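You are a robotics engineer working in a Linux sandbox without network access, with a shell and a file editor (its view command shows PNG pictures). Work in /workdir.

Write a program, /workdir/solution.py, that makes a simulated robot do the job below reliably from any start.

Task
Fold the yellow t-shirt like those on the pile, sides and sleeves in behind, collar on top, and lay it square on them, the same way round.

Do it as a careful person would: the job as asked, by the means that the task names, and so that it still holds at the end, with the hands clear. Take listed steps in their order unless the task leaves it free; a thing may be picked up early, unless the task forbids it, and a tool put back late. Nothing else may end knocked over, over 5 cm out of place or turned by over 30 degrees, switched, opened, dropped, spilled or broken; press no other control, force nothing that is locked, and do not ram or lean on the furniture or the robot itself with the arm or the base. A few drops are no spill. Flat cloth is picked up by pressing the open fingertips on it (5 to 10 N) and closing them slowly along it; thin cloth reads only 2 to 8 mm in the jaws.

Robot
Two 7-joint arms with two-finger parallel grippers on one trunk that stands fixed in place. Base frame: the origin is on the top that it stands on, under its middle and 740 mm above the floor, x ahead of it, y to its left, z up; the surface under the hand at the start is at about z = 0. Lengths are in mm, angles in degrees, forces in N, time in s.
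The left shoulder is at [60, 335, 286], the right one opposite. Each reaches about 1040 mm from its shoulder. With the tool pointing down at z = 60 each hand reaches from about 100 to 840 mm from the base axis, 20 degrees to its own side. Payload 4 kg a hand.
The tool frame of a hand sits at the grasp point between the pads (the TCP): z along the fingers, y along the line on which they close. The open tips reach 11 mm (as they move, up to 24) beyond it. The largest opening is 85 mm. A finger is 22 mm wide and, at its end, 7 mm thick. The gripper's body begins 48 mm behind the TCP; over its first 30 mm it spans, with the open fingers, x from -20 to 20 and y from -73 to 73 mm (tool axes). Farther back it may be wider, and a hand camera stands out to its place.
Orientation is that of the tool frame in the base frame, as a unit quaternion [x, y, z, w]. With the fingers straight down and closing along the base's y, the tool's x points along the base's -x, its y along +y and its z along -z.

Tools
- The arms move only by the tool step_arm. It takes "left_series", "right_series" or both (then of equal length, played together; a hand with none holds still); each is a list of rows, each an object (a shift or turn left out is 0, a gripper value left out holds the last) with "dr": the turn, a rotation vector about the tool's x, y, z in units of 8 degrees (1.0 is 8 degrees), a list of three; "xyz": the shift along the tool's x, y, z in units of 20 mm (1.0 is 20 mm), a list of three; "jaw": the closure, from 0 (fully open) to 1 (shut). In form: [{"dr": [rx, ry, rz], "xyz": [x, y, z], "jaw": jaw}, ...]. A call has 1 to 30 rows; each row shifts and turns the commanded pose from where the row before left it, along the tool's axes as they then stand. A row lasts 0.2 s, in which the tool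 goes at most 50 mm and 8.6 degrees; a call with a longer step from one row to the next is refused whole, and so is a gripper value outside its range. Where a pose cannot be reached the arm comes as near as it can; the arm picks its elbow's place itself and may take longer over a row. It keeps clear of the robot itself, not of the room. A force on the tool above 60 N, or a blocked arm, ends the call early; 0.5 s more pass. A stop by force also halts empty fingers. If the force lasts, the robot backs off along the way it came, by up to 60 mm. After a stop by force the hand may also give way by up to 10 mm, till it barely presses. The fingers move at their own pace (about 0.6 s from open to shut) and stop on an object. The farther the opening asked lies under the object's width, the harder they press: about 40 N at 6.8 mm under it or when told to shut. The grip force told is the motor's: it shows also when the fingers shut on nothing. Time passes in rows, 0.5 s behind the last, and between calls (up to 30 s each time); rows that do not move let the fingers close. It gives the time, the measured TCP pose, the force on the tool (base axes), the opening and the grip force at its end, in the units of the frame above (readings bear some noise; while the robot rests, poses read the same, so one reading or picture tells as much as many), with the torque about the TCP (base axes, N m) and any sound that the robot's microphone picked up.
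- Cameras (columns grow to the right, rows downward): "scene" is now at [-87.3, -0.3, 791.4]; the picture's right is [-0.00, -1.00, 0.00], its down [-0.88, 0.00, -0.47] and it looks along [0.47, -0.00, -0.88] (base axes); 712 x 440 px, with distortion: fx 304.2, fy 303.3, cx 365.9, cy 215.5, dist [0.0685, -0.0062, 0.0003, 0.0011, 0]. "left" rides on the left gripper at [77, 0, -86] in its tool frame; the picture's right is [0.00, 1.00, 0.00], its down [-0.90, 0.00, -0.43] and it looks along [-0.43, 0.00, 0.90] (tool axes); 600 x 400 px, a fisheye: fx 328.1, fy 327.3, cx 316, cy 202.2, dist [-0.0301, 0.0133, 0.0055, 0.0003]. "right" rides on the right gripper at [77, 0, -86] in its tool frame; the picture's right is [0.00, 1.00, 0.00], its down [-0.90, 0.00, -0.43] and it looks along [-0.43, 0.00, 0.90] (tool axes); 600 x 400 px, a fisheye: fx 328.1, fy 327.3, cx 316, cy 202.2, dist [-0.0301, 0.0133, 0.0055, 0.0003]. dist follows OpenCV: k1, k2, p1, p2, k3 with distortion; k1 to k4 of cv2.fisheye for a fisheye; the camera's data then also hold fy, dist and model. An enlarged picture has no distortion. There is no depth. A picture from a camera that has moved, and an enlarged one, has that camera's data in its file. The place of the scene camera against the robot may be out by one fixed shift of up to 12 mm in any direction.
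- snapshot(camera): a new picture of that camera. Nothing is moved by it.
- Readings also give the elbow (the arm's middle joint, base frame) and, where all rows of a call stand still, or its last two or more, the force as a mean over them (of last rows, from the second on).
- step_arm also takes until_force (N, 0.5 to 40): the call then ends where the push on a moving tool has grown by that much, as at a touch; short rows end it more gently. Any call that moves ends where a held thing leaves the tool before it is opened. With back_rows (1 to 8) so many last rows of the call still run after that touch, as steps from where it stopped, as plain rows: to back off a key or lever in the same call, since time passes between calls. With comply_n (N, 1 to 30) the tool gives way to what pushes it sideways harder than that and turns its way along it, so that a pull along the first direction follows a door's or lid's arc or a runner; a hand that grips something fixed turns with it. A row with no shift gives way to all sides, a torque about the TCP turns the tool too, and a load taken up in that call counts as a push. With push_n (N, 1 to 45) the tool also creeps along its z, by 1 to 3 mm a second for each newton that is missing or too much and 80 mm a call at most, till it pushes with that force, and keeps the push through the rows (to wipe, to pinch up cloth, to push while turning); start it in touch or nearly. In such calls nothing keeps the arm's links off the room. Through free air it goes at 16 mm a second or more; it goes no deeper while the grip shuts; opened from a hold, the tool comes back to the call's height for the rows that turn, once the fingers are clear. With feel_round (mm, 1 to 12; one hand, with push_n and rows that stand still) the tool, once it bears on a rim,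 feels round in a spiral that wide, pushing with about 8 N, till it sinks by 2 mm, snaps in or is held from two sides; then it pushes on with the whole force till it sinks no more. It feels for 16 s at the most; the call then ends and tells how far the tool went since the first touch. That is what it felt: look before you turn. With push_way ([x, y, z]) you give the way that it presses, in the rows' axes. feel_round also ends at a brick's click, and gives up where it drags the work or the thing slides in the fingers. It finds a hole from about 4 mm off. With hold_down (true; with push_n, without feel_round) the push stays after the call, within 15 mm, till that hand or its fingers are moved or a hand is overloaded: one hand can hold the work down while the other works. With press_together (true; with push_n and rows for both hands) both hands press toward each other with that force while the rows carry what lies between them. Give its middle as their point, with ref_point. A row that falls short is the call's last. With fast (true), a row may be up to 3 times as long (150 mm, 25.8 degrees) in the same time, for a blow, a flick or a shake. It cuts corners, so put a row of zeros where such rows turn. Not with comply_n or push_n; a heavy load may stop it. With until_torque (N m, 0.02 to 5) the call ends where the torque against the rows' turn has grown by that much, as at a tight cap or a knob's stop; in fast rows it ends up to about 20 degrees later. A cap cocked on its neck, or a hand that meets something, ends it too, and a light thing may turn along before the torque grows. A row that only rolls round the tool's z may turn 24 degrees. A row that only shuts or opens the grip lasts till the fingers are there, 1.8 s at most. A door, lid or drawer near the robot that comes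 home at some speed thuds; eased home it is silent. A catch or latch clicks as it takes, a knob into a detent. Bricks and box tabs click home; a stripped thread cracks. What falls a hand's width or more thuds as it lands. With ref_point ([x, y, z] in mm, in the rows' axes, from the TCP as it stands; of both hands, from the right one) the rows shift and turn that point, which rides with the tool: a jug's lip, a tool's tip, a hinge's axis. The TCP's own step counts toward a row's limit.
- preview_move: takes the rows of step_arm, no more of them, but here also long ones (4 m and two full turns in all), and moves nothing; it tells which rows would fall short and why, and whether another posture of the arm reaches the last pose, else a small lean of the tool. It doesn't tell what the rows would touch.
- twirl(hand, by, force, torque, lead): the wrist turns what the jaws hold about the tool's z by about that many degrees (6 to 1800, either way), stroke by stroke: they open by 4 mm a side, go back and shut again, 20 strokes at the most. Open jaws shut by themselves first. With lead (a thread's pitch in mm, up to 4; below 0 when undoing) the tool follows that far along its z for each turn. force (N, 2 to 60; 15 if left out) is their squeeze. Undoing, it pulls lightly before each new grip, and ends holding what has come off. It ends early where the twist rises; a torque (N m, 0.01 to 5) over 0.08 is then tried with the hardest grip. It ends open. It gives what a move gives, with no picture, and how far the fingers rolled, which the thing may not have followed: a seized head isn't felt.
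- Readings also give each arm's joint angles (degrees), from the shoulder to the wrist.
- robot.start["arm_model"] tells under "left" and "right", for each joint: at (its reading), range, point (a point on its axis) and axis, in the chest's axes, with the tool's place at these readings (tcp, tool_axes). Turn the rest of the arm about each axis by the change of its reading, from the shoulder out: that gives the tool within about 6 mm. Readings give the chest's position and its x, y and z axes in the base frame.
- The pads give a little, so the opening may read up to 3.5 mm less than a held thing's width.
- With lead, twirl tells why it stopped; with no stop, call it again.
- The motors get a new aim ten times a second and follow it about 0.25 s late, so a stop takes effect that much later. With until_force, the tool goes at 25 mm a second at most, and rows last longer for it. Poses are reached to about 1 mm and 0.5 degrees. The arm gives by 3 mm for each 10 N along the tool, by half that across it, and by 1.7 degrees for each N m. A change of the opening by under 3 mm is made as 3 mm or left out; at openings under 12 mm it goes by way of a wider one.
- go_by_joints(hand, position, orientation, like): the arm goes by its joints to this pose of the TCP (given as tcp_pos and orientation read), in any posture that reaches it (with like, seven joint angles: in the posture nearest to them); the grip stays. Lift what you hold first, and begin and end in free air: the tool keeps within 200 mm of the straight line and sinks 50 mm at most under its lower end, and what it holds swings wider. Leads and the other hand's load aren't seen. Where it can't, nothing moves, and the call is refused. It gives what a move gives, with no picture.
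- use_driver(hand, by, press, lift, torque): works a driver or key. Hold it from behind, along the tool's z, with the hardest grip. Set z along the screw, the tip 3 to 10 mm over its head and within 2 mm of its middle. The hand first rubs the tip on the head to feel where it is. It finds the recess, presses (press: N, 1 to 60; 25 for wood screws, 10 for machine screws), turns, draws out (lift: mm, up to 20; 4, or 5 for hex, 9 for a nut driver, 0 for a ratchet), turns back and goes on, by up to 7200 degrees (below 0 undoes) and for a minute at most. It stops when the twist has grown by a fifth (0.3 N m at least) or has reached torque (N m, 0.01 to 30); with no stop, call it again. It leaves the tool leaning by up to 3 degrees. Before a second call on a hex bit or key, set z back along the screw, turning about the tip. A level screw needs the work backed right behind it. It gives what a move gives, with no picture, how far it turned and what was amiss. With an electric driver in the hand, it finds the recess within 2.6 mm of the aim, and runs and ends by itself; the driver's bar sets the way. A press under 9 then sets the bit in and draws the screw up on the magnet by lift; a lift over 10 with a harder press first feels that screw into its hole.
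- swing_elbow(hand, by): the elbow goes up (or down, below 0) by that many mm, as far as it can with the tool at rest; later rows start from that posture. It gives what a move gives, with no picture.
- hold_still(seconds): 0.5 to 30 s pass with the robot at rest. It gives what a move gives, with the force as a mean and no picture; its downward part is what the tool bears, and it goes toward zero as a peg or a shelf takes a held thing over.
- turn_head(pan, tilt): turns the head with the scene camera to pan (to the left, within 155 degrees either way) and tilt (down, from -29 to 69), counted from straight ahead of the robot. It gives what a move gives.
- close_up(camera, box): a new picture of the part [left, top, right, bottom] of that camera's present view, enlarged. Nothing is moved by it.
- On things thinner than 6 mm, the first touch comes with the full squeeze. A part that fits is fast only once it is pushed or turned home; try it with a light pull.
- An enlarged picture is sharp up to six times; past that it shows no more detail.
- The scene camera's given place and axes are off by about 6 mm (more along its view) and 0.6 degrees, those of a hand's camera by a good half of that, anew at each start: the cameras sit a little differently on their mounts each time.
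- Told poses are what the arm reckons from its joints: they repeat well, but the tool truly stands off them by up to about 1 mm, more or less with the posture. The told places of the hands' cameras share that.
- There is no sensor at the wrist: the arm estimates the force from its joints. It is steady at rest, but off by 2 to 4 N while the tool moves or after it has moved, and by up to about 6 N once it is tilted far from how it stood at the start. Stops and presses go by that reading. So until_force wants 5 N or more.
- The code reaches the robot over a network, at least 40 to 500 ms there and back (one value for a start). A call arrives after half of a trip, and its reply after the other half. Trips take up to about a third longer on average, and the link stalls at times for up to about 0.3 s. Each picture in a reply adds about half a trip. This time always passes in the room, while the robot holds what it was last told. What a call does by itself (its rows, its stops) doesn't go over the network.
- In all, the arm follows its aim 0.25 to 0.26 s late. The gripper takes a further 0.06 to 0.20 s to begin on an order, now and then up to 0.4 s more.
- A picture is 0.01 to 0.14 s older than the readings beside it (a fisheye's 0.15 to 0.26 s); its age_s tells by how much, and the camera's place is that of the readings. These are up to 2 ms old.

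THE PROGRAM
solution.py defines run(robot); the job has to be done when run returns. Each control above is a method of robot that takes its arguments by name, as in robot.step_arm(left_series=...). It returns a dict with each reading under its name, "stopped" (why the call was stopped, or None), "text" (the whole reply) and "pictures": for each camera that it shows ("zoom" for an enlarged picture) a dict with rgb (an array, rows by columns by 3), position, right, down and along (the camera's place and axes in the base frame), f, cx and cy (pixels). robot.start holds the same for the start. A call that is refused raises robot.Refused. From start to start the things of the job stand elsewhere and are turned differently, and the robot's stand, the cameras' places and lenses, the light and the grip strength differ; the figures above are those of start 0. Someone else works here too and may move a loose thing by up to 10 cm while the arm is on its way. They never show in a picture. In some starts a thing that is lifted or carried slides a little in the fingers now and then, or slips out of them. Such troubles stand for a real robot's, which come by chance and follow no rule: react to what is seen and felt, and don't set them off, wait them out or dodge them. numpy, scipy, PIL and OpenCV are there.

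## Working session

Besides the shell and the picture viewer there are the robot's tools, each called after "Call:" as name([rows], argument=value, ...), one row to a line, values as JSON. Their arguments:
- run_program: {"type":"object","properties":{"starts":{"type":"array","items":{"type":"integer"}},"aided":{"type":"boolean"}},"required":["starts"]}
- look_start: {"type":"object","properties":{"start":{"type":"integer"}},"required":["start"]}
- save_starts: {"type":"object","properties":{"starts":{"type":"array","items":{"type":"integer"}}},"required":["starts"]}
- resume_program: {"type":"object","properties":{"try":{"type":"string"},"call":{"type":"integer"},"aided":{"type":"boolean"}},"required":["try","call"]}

Start 0 reads:
t: 0.0
left_tcp_pos: [437.4, 141.9, 314.3]
left_orientation: [0.0, 1.0, 0.0, 0.0]
left_wrist_force: [0.0, 0.0, 0.0]
left_wrist_torque: [0.0, 0.0, 0.0]
left_finger_gap: 85.2
left_gripper_force: 0.2
left_joint angles: [-3.6, 20.9, -42.9, 85.4, 14.3, 79.3, 139.9]
left_elbow: [205.0, 346.0, 680.2]
right_tcp_pos: [428.6, -166.2, 355.1]
right_orientation: [-0.001, 1.0, 0.0, 0.001]
right_wrist_force: [0.0, 0.0, 0.0]
right_wrist_torque: [0.0, 0.0, 0.0]
right_finger_gap: 85.2
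right_gripper_force: 0.0
right_joint angles: [-9.1, 17.4, -45.6, 82.3, 12.5, 85.3, 143.9]
right_elbow: [179.0, -355.8, 689.0]
chest position: [-0.2, 0.1, 285.8]
chest axes: [[1.0, 0.0, 0.0], [0.0, 1.0, 0.0], [0.0, 0.0, 1.0]]
head pan, tilt: [-0.3, 62.0]
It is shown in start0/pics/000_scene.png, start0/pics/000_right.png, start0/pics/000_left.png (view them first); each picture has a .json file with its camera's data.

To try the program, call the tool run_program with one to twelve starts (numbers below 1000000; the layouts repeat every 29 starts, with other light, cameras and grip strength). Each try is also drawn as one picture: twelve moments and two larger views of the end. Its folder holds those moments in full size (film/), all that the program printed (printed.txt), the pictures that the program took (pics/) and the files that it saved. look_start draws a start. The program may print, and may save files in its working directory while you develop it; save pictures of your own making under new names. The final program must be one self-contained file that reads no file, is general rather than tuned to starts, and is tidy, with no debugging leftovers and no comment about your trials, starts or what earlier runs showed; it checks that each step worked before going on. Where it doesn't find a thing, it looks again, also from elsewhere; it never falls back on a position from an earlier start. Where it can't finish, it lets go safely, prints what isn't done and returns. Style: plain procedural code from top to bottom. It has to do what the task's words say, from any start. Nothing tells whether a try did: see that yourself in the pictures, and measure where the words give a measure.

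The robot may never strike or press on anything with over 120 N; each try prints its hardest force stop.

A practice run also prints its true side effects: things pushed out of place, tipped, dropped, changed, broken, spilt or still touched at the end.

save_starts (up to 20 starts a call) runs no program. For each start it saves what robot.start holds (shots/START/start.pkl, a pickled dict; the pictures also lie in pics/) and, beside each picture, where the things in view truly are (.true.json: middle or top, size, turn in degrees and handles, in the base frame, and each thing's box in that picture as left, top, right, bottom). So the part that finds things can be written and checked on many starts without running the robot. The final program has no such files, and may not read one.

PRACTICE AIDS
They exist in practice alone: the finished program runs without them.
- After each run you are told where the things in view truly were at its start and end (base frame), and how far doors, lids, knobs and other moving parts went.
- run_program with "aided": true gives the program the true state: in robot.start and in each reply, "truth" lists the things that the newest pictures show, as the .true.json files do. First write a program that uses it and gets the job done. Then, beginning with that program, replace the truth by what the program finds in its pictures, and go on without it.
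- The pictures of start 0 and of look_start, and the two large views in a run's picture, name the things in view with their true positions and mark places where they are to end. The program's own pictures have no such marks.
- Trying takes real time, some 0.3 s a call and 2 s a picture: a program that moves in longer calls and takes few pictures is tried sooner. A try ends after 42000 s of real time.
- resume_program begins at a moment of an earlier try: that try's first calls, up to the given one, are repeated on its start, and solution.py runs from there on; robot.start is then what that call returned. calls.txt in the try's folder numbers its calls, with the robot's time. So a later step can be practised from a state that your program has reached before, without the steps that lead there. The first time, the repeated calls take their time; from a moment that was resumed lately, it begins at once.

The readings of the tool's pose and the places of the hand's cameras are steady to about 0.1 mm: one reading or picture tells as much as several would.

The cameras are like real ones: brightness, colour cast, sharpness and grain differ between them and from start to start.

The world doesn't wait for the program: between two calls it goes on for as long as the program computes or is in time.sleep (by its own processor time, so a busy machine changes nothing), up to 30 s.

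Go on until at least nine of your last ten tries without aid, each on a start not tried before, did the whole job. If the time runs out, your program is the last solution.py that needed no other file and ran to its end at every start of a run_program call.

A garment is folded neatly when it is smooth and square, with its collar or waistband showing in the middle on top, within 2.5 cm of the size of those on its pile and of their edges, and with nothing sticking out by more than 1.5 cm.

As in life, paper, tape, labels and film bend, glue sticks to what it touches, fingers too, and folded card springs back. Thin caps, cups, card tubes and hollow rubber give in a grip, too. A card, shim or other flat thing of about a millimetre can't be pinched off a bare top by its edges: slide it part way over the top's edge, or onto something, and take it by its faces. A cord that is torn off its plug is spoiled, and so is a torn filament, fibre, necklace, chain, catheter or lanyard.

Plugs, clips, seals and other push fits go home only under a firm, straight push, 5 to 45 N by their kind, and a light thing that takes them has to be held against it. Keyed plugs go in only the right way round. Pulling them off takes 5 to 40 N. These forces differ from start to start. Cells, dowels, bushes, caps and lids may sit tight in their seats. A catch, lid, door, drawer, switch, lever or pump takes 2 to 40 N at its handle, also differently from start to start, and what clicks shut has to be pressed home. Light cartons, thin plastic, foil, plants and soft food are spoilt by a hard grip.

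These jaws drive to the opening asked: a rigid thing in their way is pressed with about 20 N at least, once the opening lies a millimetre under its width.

```bash
cd /workdir; ls -laR . | head -50; cat start0/pics/*.json; nproc; free -g; python3 -V
```

```text
.:
total 16
drwxr-xr-x  4 agent agent 4096 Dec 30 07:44 .
drwxr-xr-x 22 root  root  4096 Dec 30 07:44 ..
drwxr-xr-x  2 agent agent 4096 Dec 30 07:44 pics
drwxr-xr-x  3 agent agent 4096 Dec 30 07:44 start0

./pics:
total 8
drwxr-xr-x 2 agent agent 4096 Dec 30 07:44 .
drwxr-xr-x 4 agent agent 4096 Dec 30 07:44 ..

./start0:
total 12
drwxr-xr-x 3 agent agent 4096 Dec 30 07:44 .
drwxr-xr-x 4 agent agent 4096 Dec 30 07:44 ..
drwxr-xr-x 2 agent agent 4096 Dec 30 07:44 pics

./start0/pics:
total 944
drwxr-xr-x 2 agent agent   4096 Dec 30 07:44 .
drwxr-xr-x 3 agent agent   4096 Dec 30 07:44 ..
-rw-r--r-- 1 agent agent    267 Jan  1  1970 000_left.json
-rw-r--r-- 1 agent agent 297304 Jan  1  1970 000_left.png
-rw-r--r-- 1 agent agent    271 Jan  1  1970 000_right.json
-rw-r--r-- 1 agent agent 262949 Jan  1  1970 000_right.png
-rw-r--r-- 1 agent agent    270 Jan  1  1970 000_scene.json
-rw-r--r-- 1 agent agent 377829 Jan  1  1970 000_scene.png
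{"position": [359.8, 141.8, 399.9], "right": [0.0005, 1.0, -0.0025], "down": [0.9033, 0.0006, 0.429], "along": [0.429, -0.0025, -0.9033], "f": 328.1, "cx": 316.0, "cy": 202.2, "fy": 327.3, "dist": [-0.0301, 0.0133, 0.0055, 0.0003], "model": "fisheye", "age_s": 0.193}{"position": [351.3, -167.5, 441.2], "right": [-0.0018, 1.0, -0.0027], "down": [0.9021, 0.0027, 0.4315], "along": [0.4316, -0.0017, -0.9021], "f": 328.1, "cx": 316.0, "cy": 202.2, "fy": 327.3, "dist": [-0.0301, 0.0133, 0.0055, 0.0003], "model": "fisheye", "age_s": 0.245}{"position": [-87.3, -0.3, 791.4], "right": [-0.0044, -1.0, 0.0], "down": [-0.8826, 0.0039, -0.4702], "along": [0.4702, -0.0021, -0.8826], "f": 304.2, "cx": 365.9, "cy": 215.5, "fy": 303.3, "dist": [0.0685, -0.0062, 0.0003, 0.0011, 0], "model": "radial", "age_s": 0.043}2
               total        used        free      shared  buff/cache   available
Mem:               3           0           3           0           0           3
Swap:              0           0           0
Python 3.13.15
```

View /workdir/start0/pics/000_scene.png

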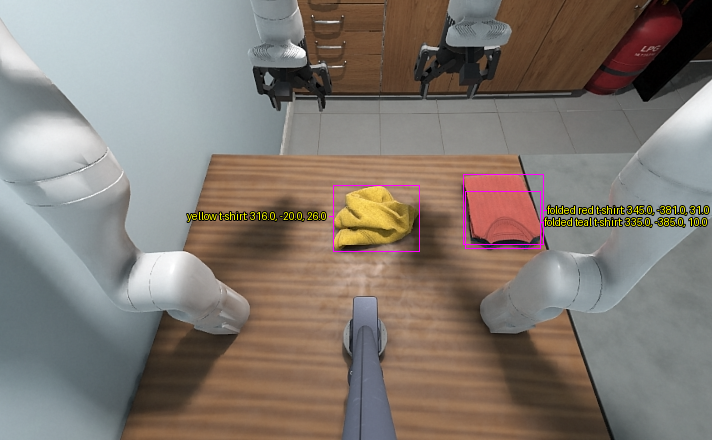

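View /workdir/start0/pics/000_left.png

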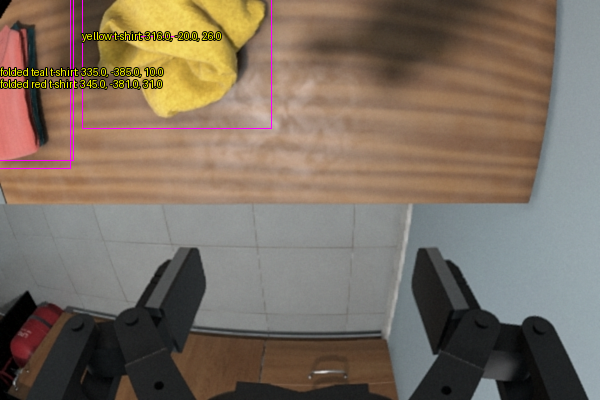

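View /workdir/start0/pics/000_right.png

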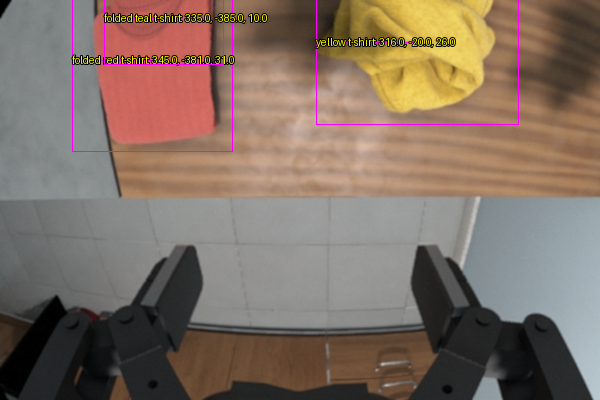

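Call:
save_starts(starts=[0,1,2,3,4,5,6,7,8,9,10,11,12,13,14])

```text
shots/0: start.pkl, pics/000_scene.true.json, pics/000_right.true.json, pics/000_left.true.json
shots/1: start.pkl, pics/000_scene.true.json, pics/000_right.true.json, pics/000_left.true.json
shots/2: start.pkl, pics/000_scene.true.json, pics/000_right.true.json, pics/000_left.true.json
shots/3: start.pkl, pics/000_scene.true.json, pics/000_right.true.json, pics/000_left.true.json
shots/4: start.pkl, pics/000_scene.true.json, pics/000_right.true.json, pics/000_left.true.json
shots/5: start.pkl, pics/000_scene.true.json, pics/000_right.true.json, pics/000_left.true.json
shots/6: start.pkl, pics/000_scene.true.json, pics/000_right.true.json, pics/000_left.true.json
shots/7: start.pkl, pics/000_scene.true.json, pics/000_right.true.json, pics/000_left.true.json
shots/8: start.pkl, pics/000_scene.true.json, pics/000_right.true.json, pics/000_left.true.json
shots/9: start.pkl, pics/000_scene.true.json, pics/000_right.true.json, pics/000_left.true.json
shots/10: start.pkl, pics/000_scene.true.json, pics/000_right.true.json, pics/000_left.true.json
shots/11: start.pkl, pics/000_scene.true.json, pics/000_right.true.json, pics/000_left.true.json
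shots/12: start.pkl, pics/000_scene.true.json, pics/000_right.true.json, pics/000_left.true.json
shots/13: start.pkl, pics/000_scene.true.json, pics/000_right.true.json, pics/000_left.true.json
shots/14: start.pkl, pics/000_scene.true.json, pics/000_right.true.json, pics/000_left.true.json
```

Call:
look_start(start=1)

```text
t: 0.0
left_tcp_pos: [504.9, 281.2, 269.4]
left_orientation: [0.0, 1.0, -0.001, 0.0]
left_wrist_force: [0.0, 0.0, 0.0]
left_wrist_torque: [0.0, 0.0, 0.0]
left_finger_gap: 85.1
left_gripper_force: 0.0
left_joint angles: [-17.5, 24.8, -35.2, 86.9, 14.6, 72.9, 160.5]
left_elbow: [223.0, 388.0, 669.1]
right_tcp_pos: [452.7, -79.8, 311.8]
right_orientation: [0.0, 1.0, 0.0, 0.0]
right_wrist_force: [0.0, 0.0, 0.0]
right_wrist_torque: [0.0, 0.0, 0.0]
right_finger_gap: 85.1
right_gripper_force: 0.0
right_joint angles: [21.4, 22.9, -16.8, 77.9, 6.6, 80.2, 141.9]
right_elbow: [213.0, -276.2, 674.0]
chest position: [-0.1, 0.1, 285.8]
chest axes: [[1.0, -0.0002, 0.0], [0.0002, 1.0, 0.0], [0.0, 0.0, 1.0]]
head pan, tilt: [10.5, 65.8]
pictures: runs/002_start1/pics/000_scene.png, runs/002_start1/pics/000_right.png, runs/002_start1/pics/000_left.png
```

Call:
save_starts(starts=[15,16,17,18,19,20,21,22,23,24,25,26,27,28])

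```text
shots/15: start.pkl, pics/000_scene.true.json, pics/000_right.true.json, pics/000_left.true.json
shots/16: start.pkl, pics/000_scene.true.json, pics/000_right.true.json, pics/000_left.true.json
shots/17: start.pkl, pics/000_scene.true.json, pics/000_right.true.json, pics/000_left.true.json
shots/18: start.pkl, pics/000_scene.true.json, pics/000_right.true.json, pics/000_left.true.json
shots/19: start.pkl, pics/000_scene.true.json, pics/000_right.true.json, pics/000_left.true.json
shots/20: start.pkl, pics/000_scene.true.json, pics/000_right.true.json, pics/000_left.true.json
shots/21: start.pkl, pics/000_scene.true.json, pics/000_right.true.json, pics/000_left.true.json
shots/22: start.pkl, pics/000_scene.true.json, pics/000_right.true.json, pics/000_left.true.json
shots/23: start.pkl, pics/000_scene.true.json, pics/000_right.true.json, pics/000_left.true.json
shots/24: start.pkl, pics/000_scene.true.json, pics/000_right.true.json, pics/000_left.true.json
shots/25: start.pkl, pics/000_scene.true.json, pics/000_right.true.json, pics/000_left.true.json
shots/26: start.pkl, pics/000_scene.true.json, pics/000_right.true.json, pics/000_left.true.json
shots/27: start.pkl, pics/000_scene.true.json, pics/000_right.true.json, pics/000_left.true.json
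shots/28: start.pkl, pics/000_scene.true.json, pics/000_right.true.json, pics/000_left.true.json
```

```bash
cd /workdir; ls; cat shots/0/pics/000_scene.true.json; echo; python3 -c "
import pickle
s=pickle.load(open('shots/0/start.pkl','rb'))
for k,v in s.items():
    if k=='pictures':
        for c,p in v.items(): print(c,{a:(b if a!='rgb' else b.shape) for a,b in p.items()})
    else: print(k,':',v)
"; pip list 2>/dev/null; which gcc g++ cc clang
```

```text
pics
runs
shots
start0
{"time_s": 0.0, "things": [{"name": "yellow t-shirt", "centre": [316.0, -20.0, 26.0], "corners": [[425.0, -63.0, 5.0], [384.0, 54.0, 31.0], [223.0, 77.0, 7.0], [275.0, -127.0, 8.0]], "top_z": 73.0, "own_corners": [[299.0, -13.0, 1.0], [329.0, -72.0, 1.0], [348.0, -110.0, 5.0], [255.0, 57.0, 1.0]], "lies_open": 0.24, "neck": [309.0, -135.0, 1.0], "box": [333, 185, 419, 251]}, {"name": "folded red t-shirt", "centre": [345.0, -381.0, 31.0], "size": [189.0, 229.0, 21.0], "yaw": 91.0, "tilt": 0, "foot_top_z": [21.0, 42.0], "box": [463, 174, 543, 244]}, {"name": "folded teal t-shirt", "centre": [335.0, -385.0, 10.0], "size": [189.0, 229.0, 21.0], "yaw": 89.0, "tilt": 0, "foot_top_z": [-2.0, 22.0], "box": [465, 191, 540, 248]}]}
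stopped : None
text : t: 0.0
left_tcp_pos: [437.4, 141.9, 314.3]
left_orientation: [0.0, 1.0, 0.0, 0.0]
left_wrist_force: [0.0, 0.0, 0.0]
left_wrist_torque: [0.0, 0.0, 0.0]
left_finger_gap: 85.2
left_gripper_force: 0.2
left_joint angles: [-3.6, 20.9, -42.9, 85.4, 14.3, 79.3, 139.9]
left_elbow: [205.0, 346.0, 680.2]
right_tcp_pos: [428.6, -166.2, 355.1]
right_orientation: [-0.001, 1.0, 0.0, 0.001]
right_wrist_force: [0.0, 0.0, 0.0]
right_wrist_torque: [0.0, 0.0, 0.0]
right_finger_gap: 85.2
right_gripper_force: 0.0
right_joint angles: [-9.1, 17.4, -45.6, 82.3, 12.5, 85.3, 143.9]
right_elbow: [179.0, -355.8, 689.0]
chest position: [-0.2, 0.1, 285.8]
chest axes: [[1.0, 0.0, 0.0], [0.0, 1.0, 0.0], [0.0, 0.0, 1.0]]
head pan, tilt: [-0.3, 62.0]
t : 0.0
left_tcp_pos : [437.4, 141.9, 314.3]
left_orientation : [0.0, 1.0, 0.0, 0.0]
left_wrist_force : [0.0, 0.0, 0.0]
left_wrist_torque : [0.0, 0.0, 0.0]
left_finger_gap : 85.2
left_gripper_force : 0.2
left_joint angles : [-3.6, 20.9, -42.9, 85.4, 14.3, 79.3, 139.9]
left_elbow : [205.0, 346.0, 680.2]
right_tcp_pos : [428.6, -166.2, 355.1]
right_orientation : [-0.001, 1.0, 0.0, 0.001]
right_wrist_force : [0.0, 0.0, 0.0]
right_wrist_torque : [0.0, 0.0, 0.0]
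right_finger_gap : 85.2
right_gripper_force : 0.0
right_joint angles : [-9.1, 17.4, -45.6, 82.3, 12.5, 85.3, 143.9]
right_elbow : [179.0, -355.8, 689.0]
chest position : [-0.2, 0.1, 285.8]
chest axes : [[1.0, 0.0, 0.0], [0.0, 1.0, 0.0], [0.0, 0.0, 1.0]]
head pan, tilt : [-0.3, 62.0]
scene {'position': array([-8.730e+01, -3.000e-01,  7.914e+02]), 'right': array([-0.0044, -1.    ,  0.    ]), 'down': array([-0.8826,  0.0039, -0.4702]), 'along': array([ 0.4702, -0.0021, -0.8826]), 'f': 304.2, 'cx': 365.9, 'cy': 215.5, 'fy': 303.3, 'dist': array([ 0.0685, -0.0062,  0.0003,  0.0011,  0.    ]), 'model': 'radial', 'age_s': 0.043, 'rgb': (440, 712, 3)}
right {'position': array([ 351.3, -167.5,  441.2]), 'right': array([-0.0018,  1.    , -0.0027]), 'down': array([0.9021, 0.0027, 0.4315]), 'along': array([ 0.4316, -0.0017, -0.9021]), 'f': 328.1, 'cx': 316.0, 'cy': 202.2, 'fy': 327.3, 'dist': array([-0.0301,  0.0133,  0.0055,  0.0003]), 'model': 'fisheye', 'age_s': 0.245, 'rgb': (400, 600, 3)}
left {'position': array([359.8, 141.8, 399.9]), 'right': array([ 5.0e-04,  1.0e+00, -2.5e-03]), 'down': array([9.033e-01, 6.000e-04, 4.290e-01]), 'along': array([ 0.429 , -0.0025, -0.9033]), 'f': 328.1, 'cx': 316.0, 'cy': 202.2, 'fy': 327.3, 'dist': array([-0.0301,  0.0133,  0.0055,  0.0003]), 'model': 'fisheye', 'age_s': 0.193, 'rgb': (400, 600, 3)}
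arm_model : {'left': {'at': [-3.57, 20.89, -42.92, 85.42, 14.28, 79.32, 139.9], 'range': [[-175.0, 175.0], [-126.0, 126.0], [-175.0, 175.0], [2.0, 145.0], [-175.0, 175.0], [-117.0, 117.0], [-175.0, 175.0]], 'point': [[60.0, 330.0, -128.3], [59.7, 335.4, 0.0], [134.1, 346.4, 196.6], [205.2, 346.2, 394.7], [358.1, 209.3, 357.6], [437.6, 142.0, 337.9], [437.4, 141.9, 170.4]], 'axis': [[0.0, 0.0, -1.0], [-0.0623, 0.9981, 0.0], [0.3558, 0.0222, 0.9343], [0.5894, 0.7705, -0.2428], [0.7514, -0.6332, -0.1856], [0.6444, 0.7647, -0.0005], [-0.0005, -0.0002, -1.0]], 'slides': [False, False, False, False, False, False, False], 'tcp': [437.3, 141.9, 28.4], 'tool_axes': [[-1.0, 0.0003, 0.0005], [0.0003, 1.0, -0.0002], [-0.0005, -0.0002, -1.0]]}, 'right': {'at': [-9.06, 17.41, -45.59, 82.33, 12.48, 85.31, 143.93], 'range': [[-175.0, 175.0], [-126.0, 126.0], [-175.0, 175.0], [2.0, 145.0], [-175.0, 175.0], [-117.0, 117.0], [-175.0, 175.0]], 'point': [[60.0, -330.0, -128.3], [59.2, -335.3, 0.0], [120.3, -351.5, 200.8], [178.9, -356.3, 402.9], [343.0, -228.6, 387.5], [428.1, -166.1, 379.0], [428.4, -166.0, 211.6]], 'axis': [[0.0, 0.0, 1.0], [0.1575, 0.9875, 0.0], [-0.2956, 0.0471, -0.9542], [-0.5629, 0.7984, 0.2138], [-0.8044, -0.5886, 0.0803], [-0.5906, 0.807, -0.0016], [-0.0022, 0.0004, 1.0]], 'slides': [False, False, False, False, False, False, False], 'tcp': [428.7, -166.1, 69.5], 'tool_axes': [[-1.0, -0.0023, -0.0022], [-0.0023, 1.0, -0.0004], [0.0022, -0.0004, -1.0]]}}which: no gcc in (/usr/local/sbin:/usr/local/bin:/usr/sbin:/usr/bin:/sbin:/bin)
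which: no g++ in (/usr/local/sbin:/usr/local/bin:/usr/sbin:/usr/bin:/sbin:/bin)
which: no cc in (/usr/local/sbin:/usr/local/bin:/usr/sbin:/usr/bin:/sbin:/bin)
which: no clang in (/usr/local/sbin:/usr/local/bin:/usr/sbin:/usr/bin:/sbin:/bin)
```

```bash
cd /workdir; python3 - <<'E'
import pickle, json, numpy as np, cv2, sys, pkgutil
print([m.name for m in pkgutil.iter_modules() if 'site-packages' in str(getattr(m.module_finder,'path',''))])
print(cv2.__version__, np.__version__)
ims=[]
for i in range(29):
    s=pickle.load(open(f'shots/{i}/start.pkl','rb'))
    t=json.load(open(f'shots/{i}/pics/000_scene.true.json'))
    print(i, s['head pan, tilt'], s['pictures']['scene']['position'])
    for th in t['things']:
        print('   ',{k:v for k,v in th.items() if k not in('box','corners','own_corners','tilt')})
    im=s['pictures']['scene']['rgb'][:,:,::-1].copy()
    cv2.putText(im,str(i),(10,30),0,1,(0,0,255),2)
    ims.append(im)
import os; os.makedirs('v',exist_ok=True)
ims.append(ims[0]*0)
for k in range(0,30,6):
    cv2.imwrite(f'v/starts{k//6}.jpg',np.vstack([np.hstack(ims[k+j:k+j+2]) for j in (0,2,4)]))
E
```

```text
['OpenGL', 'PIL', 'absl', 'etils', 'fsspec', 'glfw', 'importlib_resources', 'mujoco', 'numpy', 'scipy', 'typing_extensions', 'zipp']
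4.12.0 2.3.5
0 [-0.3, 62.0] [-8.730e+01 -3.000e-01  7.914e+02]
    {'name': 'yellow t-shirt', 'centre': [316.0, -20.0, 26.0], 'top_z': 73.0, 'lies_open': 0.24, 'neck': [309.0, -135.0, 1.0]}
    {'name': 'folded red t-shirt', 'centre': [345.0, -381.0, 31.0], 'size': [189.0, 229.0, 21.0], 'yaw': 91.0, 'foot_top_z': [21.0, 42.0]}
    {'name': 'folded teal t-shirt', 'centre': [335.0, -385.0, 10.0], 'size': [189.0, 229.0, 21.0], 'yaw': 89.0, 'foot_top_z': [-2.0, 22.0]}
1 [10.5, 65.8] [-94.1  12.2 786.7]
    {'name': 'yellow t-shirt', 'centre': [212.0, 24.0, 26.0], 'top_z': 73.0, 'lies_open': 0.24, 'neck': [248.0, -85.0, 1.0]}
    {'name': 'folded red t-shirt', 'centre': [345.0, -331.0, 31.0], 'size': [189.0, 229.0, 21.0], 'yaw': 91.0, 'foot_top_z': [21.0, 42.0]}
    {'name': 'folded teal t-shirt', 'centre': [335.0, -335.0, 10.0], 'size': [189.0, 229.0, 21.0], 'yaw': 89.0, 'foot_top_z': [-2.0, 22.0]}
2 [4.5, 68.8] [-97.8   5.  783.3]
    {'name': 'yellow t-shirt', 'centre': [198.0, -53.0, 26.0], 'top_z': 73.0, 'lies_open': 0.24, 'neck': [247.0, -158.0, 1.0]}
    {'name': 'folded red t-shirt', 'centre': [295.0, -431.0, 31.0], 'size': [189.0, 229.0, 21.0], 'yaw': 91.0, 'foot_top_z': [21.0, 42.0]}
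    {'name': 'folded teal t-shirt', 'centre': [285.0, -435.0, 10.0], 'size': [189.0, 229.0, 21.0], 'yaw': 89.0, 'foot_top_z': [-2.0, 22.0]}
3 [19.7, 61.9] [-91.4  24.6 791.4]
    {'name': 'yellow t-shirt', 'centre': [279.0, 152.0, 26.0], 'top_z': 73.0, 'lies_open': 0.24, 'neck': [258.0, 39.0, 1.0]}
    {'name': 'folded red t-shirt', 'centre': [345.0, -281.0, 31.0], 'size': [189.0, 229.0, 21.0], 'yaw': 91.0, 'foot_top_z': [21.0, 42.0]}
    {'name': 'folded teal t-shirt', 'centre': [335.0, -285.0, 10.0], 'size': [189.0, 229.0, 21.0], 'yaw': 89.0, 'foot_top_z': [-2.0, 22.0]}
4 [-45.5, 68.8] [-116.2  -44.5  783.4]
    {'name': 'yellow t-shirt', 'centre': [191.0, -75.0, 26.0], 'top_z': 73.0, 'lies_open': 0.24, 'neck': [207.0, -189.0, 1.0]}
    {'name': 'folded red t-shirt', 'centre': [295.0, -431.0, 31.0], 'size': [189.0, 229.0, 21.0], 'yaw': 91.0, 'foot_top_z': [21.0, 42.0]}
    {'name': 'folded teal t-shirt', 'centre': [285.0, -435.0, 10.0], 'size': [189.0, 229.0, 21.0], 'yaw': 89.0, 'foot_top_z': [-2.0, 22.0]}
5 [17.4, 65.6] [-95.8  20.2 786.9]
    {'name': 'yellow t-shirt', 'centre': [238.0, -9.0, 26.0], 'top_z': 73.0, 'lies_open': 0.23, 'neck': [199.0, -118.0, 1.0]}
    {'name': 'folded red t-shirt', 'centre': [345.0, -381.0, 31.0], 'size': [189.0, 229.0, 21.0], 'yaw': 91.0, 'foot_top_z': [21.0, 42.0]}
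    {'name': 'folded teal t-shirt', 'centre': [335.0, -385.0, 10.0], 'size': [189.0, 229.0, 21.0], 'yaw': 89.0, 'foot_top_z': [-2.0, 22.0]}
6 [26.0, 66.8] [-101.2   28.6  785.5]
    {'name': 'yellow t-shirt', 'centre': [315.0, 12.0, 26.0], 'top_z': 73.0, 'lies_open': 0.24, 'neck': [342.0, -100.0, 1.0]}
    {'name': 'folded red t-shirt', 'centre': [345.0, -381.0, 31.0], 'size': [189.0, 229.0, 21.0], 'yaw': 91.0, 'foot_top_z': [21.0, 42.0]}
    {'name': 'folded teal t-shirt', 'centre': [335.0, -385.0, 10.0], 'size': [189.0, 229.0, 21.0], 'yaw': 89.0, 'foot_top_z': [-2.0, 22.0]}
7 [32.3, 68.8] [-107.3   33.3  783.3]
    {'name': 'yellow t-shirt', 'centre': [305.0, 137.0, 26.0], 'top_z': 73.0, 'lies_open': 0.24, 'neck': [307.0, 22.0, 1.0]}
    {'name': 'folded red t-shirt', 'centre': [345.0, -281.0, 31.0], 'size': [189.0, 229.0, 21.0], 'yaw': 91.0, 'foot_top_z': [21.0, 42.0]}
    {'name': 'folded teal t-shirt', 'centre': [335.0, -285.0, 10.0], 'size': [189.0, 229.0, 21.0], 'yaw': 89.0, 'foot_top_z': [-2.0, 22.0]}
8 [6.5, 63.0] [-89.3   8.1 790. ]
    {'name': 'yellow t-shirt', 'centre': [264.0, -64.0, 26.0], 'top_z': 73.0, 'lies_open': 0.24, 'neck': [284.0, -178.0, 1.0]}
    {'name': 'folded red t-shirt', 'centre': [345.0, -381.0, 31.0], 'size': [189.0, 229.0, 21.0], 'yaw': 91.0, 'foot_top_z': [21.0, 42.0]}
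    {'name': 'folded teal t-shirt', 'centre': [335.0, -385.0, 10.0], 'size': [189.0, 229.0, 21.0], 'yaw': 89.0, 'foot_top_z': [-2.0, 22.0]}
9 [10.2, 68.8] [-98.6  11.1 783.3]
    {'name': 'yellow t-shirt', 'centre': [211.0, 107.0, 26.0], 'top_z': 73.0, 'lies_open': 0.24, 'neck': [190.0, -6.0, 1.0]}
    {'name': 'folded red t-shirt', 'centre': [295.0, -331.0, 31.0], 'size': [189.0, 229.0, 21.0], 'yaw': 91.0, 'foot_top_z': [21.0, 42.0]}
    {'name': 'folded teal t-shirt', 'centre': [285.0, -335.0, 10.0], 'size': [189.0, 229.0, 21.0], 'yaw': 89.0, 'foot_top_z': [-2.0, 22.0]}
10 [-0.1, 66.5] [-9.410e+01 -2.000e-01  7.858e+02]
    {'name': 'yellow t-shirt', 'centre': [220.0, 51.0, 26.0], 'top_z': 73.0, 'lies_open': 0.24, 'neck': [210.0, -64.0, 1.0]}
    {'name': 'folded red t-shirt', 'centre': [345.0, -381.0, 31.0], 'size': [189.0, 229.0, 21.0], 'yaw': 91.0, 'foot_top_z': [21.0, 42.0]}
    {'name': 'folded teal t-shirt', 'centre': [335.0, -385.0, 10.0], 'size': [189.0, 229.0, 21.0], 'yaw': 89.0, 'foot_top_z': [-2.0, 22.0]}
11 [6.8, 65.1] [-92.5   8.  787.4]
    {'name': 'yellow t-shirt', 'centre': [252.0, 76.0, 26.0], 'top_z': 73.0, 'lies_open': 0.24, 'neck': [258.0, -39.0, 1.0]}
    {'name': 'folded red t-shirt', 'centre': [345.0, -281.0, 31.0], 'size': [189.0, 229.0, 21.0], 'yaw': 91.0, 'foot_top_z': [21.0, 42.0]}
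    {'name': 'folded teal t-shirt', 'centre': [335.0, -285.0, 10.0], 'size': [189.0, 229.0, 21.0], 'yaw': 89.0, 'foot_top_z': [-2.0, 22.0]}
12 [38.8, 68.8] [-111.4   39.2  783.3]
    {'name': 'yellow t-shirt', 'centre': [207.0, 59.0, 26.0], 'top_z': 73.0, 'lies_open': 0.24, 'neck': [245.0, -50.0, 1.0]}
    {'name': 'folded red t-shirt', 'centre': [295.0, -331.0, 31.0], 'size': [189.0, 229.0, 21.0], 'yaw': 91.0, 'foot_top_z': [21.0, 42.0]}
    {'name': 'folded teal t-shirt', 'centre': [285.0, -335.0, 10.0], 'size': [189.0, 229.0, 21.0], 'yaw': 89.0, 'foot_top_z': [-2.0, 22.0]}
13 [-16.9, 67.4] [-98.3 -18.7 784.8]
    {'name': 'yellow t-shirt', 'centre': [244.0, -35.0, 26.0], 'top_z': 73.0, 'lies_open': 0.24, 'neck': [259.0, -149.0, 1.0]}
    {'name': 'folded red t-shirt', 'centre': [345.0, -381.0, 31.0], 'size': [189.0, 229.0, 21.0], 'yaw': 91.0, 'foot_top_z': [21.0, 42.0]}
    {'name': 'folded teal t-shirt', 'centre': [335.0, -385.0, 10.0], 'size': [189.0, 229.0, 21.0], 'yaw': 89.0, 'foot_top_z': [-2.0, 22.0]}
14 [-22.1, 68.8] [-102.3  -23.5  783.3]
    {'name': 'yellow t-shirt', 'centre': [325.0, -34.0, 26.0], 'top_z': 73.0, 'lies_open': 0.24, 'neck': [322.0, -149.0, 1.0]}
    {'name': 'folded red t-shirt', 'centre': [345.0, -381.0, 31.0], 'size': [189.0, 229.0, 21.0], 'yaw': 91.0, 'foot_top_z': [21.0, 42.0]}
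    {'name': 'folded teal t-shirt', 'centre': [335.0, -385.0, 10.0], 'size': [189.0, 229.0, 21.0], 'yaw': 89.0, 'foot_top_z': [-2.0, 22.0]}
15 [-27.0, 50.7] [-81.9 -39.8 807.2]
    {'name': 'yellow t-shirt', 'centre': [355.0, -18.0, 26.0], 'top_z': 73.0, 'lies_open': 0.24, 'neck': [309.0, -124.0, 1.0]}
    {'name': 'folded red t-shirt', 'centre': [345.0, -381.0, 31.0], 'size': [189.0, 229.0, 21.0], 'yaw': 91.0, 'foot_top_z': [21.0, 42.0]}
    {'name': 'folded teal t-shirt', 'centre': [335.0, -385.0, 10.0], 'size': [189.0, 229.0, 21.0], 'yaw': 89.0, 'foot_top_z': [-2.0, 22.0]}
16 [17.7, 68.8] [-100.6   19.   783.3]
    {'name': 'yellow t-shirt', 'centre': [251.0, -34.0, 26.0], 'top_z': 73.0, 'lies_open': 0.24, 'neck': [298.0, -139.0, 1.0]}
    {'name': 'folded red t-shirt', 'centre': [345.0, -381.0, 31.0], 'size': [189.0, 229.0, 21.0], 'yaw': 91.0, 'foot_top_z': [21.0, 42.0]}
    {'name': 'folded teal t-shirt', 'centre': [335.0, -385.0, 10.0], 'size': [189.0, 229.0, 21.0], 'yaw': 89.0, 'foot_top_z': [-2.0, 22.0]}
17 [-24.2, 62.6] [-94.5 -29.4 790.5]
    {'name': 'yellow t-shirt', 'centre': [250.0, -25.0, 26.0], 'top_z': 73.0, 'lies_open': 0.24, 'neck': [294.0, -131.0, 1.0]}
    {'name': 'folded red t-shirt', 'centre': [345.0, -381.0, 31.0], 'size': [189.0, 229.0, 21.0], 'yaw': 91.0, 'foot_top_z': [21.0, 42.0]}
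    {'name': 'folded teal t-shirt', 'centre': [335.0, -385.0, 10.0], 'size': [189.0, 229.0, 21.0], 'yaw': 89.0, 'foot_top_z': [-2.0, 22.0]}
18 [26.1, 68.8] [-103.9   27.4  783.3]
    {'name': 'yellow t-shirt', 'centre': [189.0, 5.0, 26.0], 'top_z': 73.0, 'lies_open': 0.24, 'neck': [161.0, -106.0, 1.0]}
    {'name': 'folded red t-shirt', 'centre': [295.0, -431.0, 31.0], 'size': [189.0, 229.0, 21.0], 'yaw': 91.0, 'foot_top_z': [21.0, 42.0]}
    {'name': 'folded teal t-shirt', 'centre': [285.0, -435.0, 10.0], 'size': [189.0, 229.0, 21.0], 'yaw': 89.0, 'foot_top_z': [-2.0, 22.0]}
19 [15.1, 68.8] [-99.8  16.3 783.3]
    {'name': 'yellow t-shirt', 'centre': [238.0, 107.0, 26.0], 'top_z': 73.0, 'lies_open': 0.24, 'neck': [223.0, -7.0, 1.0]}
    {'name': 'folded red t-shirt', 'centre': [295.0, -331.0, 31.0], 'size': [189.0, 229.0, 21.0], 'yaw': 91.0, 'foot_top_z': [21.0, 42.0]}
    {'name': 'folded teal t-shirt', 'centre': [285.0, -335.0, 10.0], 'size': [189.0, 229.0, 21.0], 'yaw': 89.0, 'foot_top_z': [-2.0, 22.0]}
20 [-19.3, 68.8] [-101.2  -20.6  783.4]
    {'name': 'yellow t-shirt', 'centre': [216.0, -42.0, 26.0], 'top_z': 73.0, 'lies_open': 0.24, 'neck': [232.0, -156.0, 1.0]}
    {'name': 'folded red t-shirt', 'centre': [345.0, -381.0, 31.0], 'size': [189.0, 229.0, 21.0], 'yaw': 91.0, 'foot_top_z': [21.0, 42.0]}
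    {'name': 'folded teal t-shirt', 'centre': [335.0, -385.0, 10.0], 'size': [189.0, 229.0, 21.0], 'yaw': 89.0, 'foot_top_z': [-2.0, 22.0]}
21 [-5.4, 68.8] [-97.9  -5.8 783.3]
    {'name': 'yellow t-shirt', 'centre': [181.0, 75.0, 26.0], 'top_z': 73.0, 'lies_open': 0.24, 'neck': [228.0, -30.0, 1.0]}
22 [12.6, 62.8] [-90.1  15.6 790.4]
    {'name': 'yellow t-shirt', 'centre': [273.0, 94.0, 26.0], 'top_z': 73.0, 'lies_open': 0.24, 'neck': [234.0, -15.0, 1.0]}
    {'name': 'folded red t-shirt', 'centre': [345.0, -281.0, 31.0], 'size': [189.0, 229.0, 21.0], 'yaw': 91.0, 'foot_top_z': [21.0, 42.0]}
    {'name': 'folded teal t-shirt', 'centre': [335.0, -285.0, 10.0], 'size': [189.0, 229.0, 21.0], 'yaw': 89.0, 'foot_top_z': [-2.0, 22.0]}
23 [26.6, 59.0] [-91.1  34.5 795.3]
    {'name': 'yellow t-shirt', 'centre': [218.0, 89.0, 26.0], 'top_z': 73.0, 'lies_open': 0.24, 'neck': [231.0, -25.0, 1.0]}
    {'name': 'folded red t-shirt', 'centre': [345.0, -331.0, 31.0], 'size': [189.0, 229.0, 21.0], 'yaw': 91.0, 'foot_top_z': [21.0, 42.0]}
    {'name': 'folded teal t-shirt', 'centre': [335.0, -335.0, 10.0], 'size': [189.0, 229.0, 21.0], 'yaw': 89.0, 'foot_top_z': [-2.0, 22.0]}
24 [5.9, 61.2] [-86.5   7.7 792.4]
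    {'name': 'yellow t-shirt', 'centre': [247.0, 50.0, 26.0], 'top_z': 73.0, 'lies_open': 0.24, 'neck': [250.0, -65.0, 1.0]}
    {'name': 'folded red t-shirt', 'centre': [345.0, -381.0, 31.0], 'size': [189.0, 229.0, 21.0], 'yaw': 91.0, 'foot_top_z': [21.0, 42.0]}
    {'name': 'folded teal t-shirt', 'centre': [335.0, -385.0, 10.0], 'size': [189.0, 229.0, 21.0], 'yaw': 89.0, 'foot_top_z': [-2.0, 22.0]}
25 [14.0, 66.9] [-96.7  15.8 785.4]
    {'name': 'yellow t-shirt', 'centre': [206.0, 112.0, 26.0], 'top_z': 73.0, 'lies_open': 0.24, 'neck': [222.0, -2.0, 1.0]}
    {'name': 'folded red t-shirt', 'centre': [295.0, -331.0, 31.0], 'size': [189.0, 229.0, 21.0], 'yaw': 91.0, 'foot_top_z': [21.0, 42.0]}
    {'name': 'folded teal t-shirt', 'centre': [285.0, -335.0, 10.0], 'size': [189.0, 229.0, 21.0], 'yaw': 89.0, 'foot_top_z': [-2.0, 22.0]}
26 [13.6, 68.8] [-99.4  14.7 783.3]
    {'name': 'yellow t-shirt', 'centre': [192.0, -84.0, 26.0], 'top_z': 73.0, 'lies_open': 0.24, 'neck': [216.0, -196.0, 1.0]}
    {'name': 'folded red t-shirt', 'centre': [295.0, -431.0, 31.0], 'size': [189.0, 229.0, 21.0], 'yaw': 91.0, 'foot_top_z': [21.0, 42.0]}
    {'name': 'folded teal t-shirt', 'centre': [285.0, -435.0, 10.0], 'size': [189.0, 229.0, 21.0], 'yaw': 89.0, 'foot_top_z': [-2.0, 22.0]}
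27 [28.0, 61.3] [-94.9  34.7 792.3]
    {'name': 'yellow t-shirt', 'centre': [203.0, 83.0, 26.0], 'top_z': 73.0, 'lies_open': 0.24, 'neck': [184.0, -30.0, 1.0]}
    {'name': 'folded red t-shirt', 'centre': [295.0, -331.0, 31.0], 'size': [189.0, 229.0, 21.0], 'yaw': 91.0, 'foot_top_z': [21.0, 42.0]}
    {'name': 'folded teal t-shirt', 'centre': [285.0, -335.0, 10.0], 'size': [189.0, 229.0, 21.0], 'yaw': 89.0, 'foot_top_z': [-2.0, 22.0]}
28 [32.5, 65.7] [-103.4   36.   786.7]
    {'name': 'yellow t-shirt', 'centre': [195.0, 109.0, 26.0], 'top_z': 73.0, 'lies_open': 0.24, 'neck': [191.0, -6.0, 1.0]}
    {'name': 'folded red t-shirt', 'centre': [295.0, -331.0, 31.0], 'size': [189.0, 229.0, 21.0], 'yaw': 91.0, 'foot_top_z': [21.0, 42.0]}
    {'name': 'folded teal t-shirt', 'centre': [285.0, -335.0, 10.0], 'size': [189.0, 229.0, 21.0], 'yaw': 89.0, 'foot_top_z': [-2.0, 22.0]}
```

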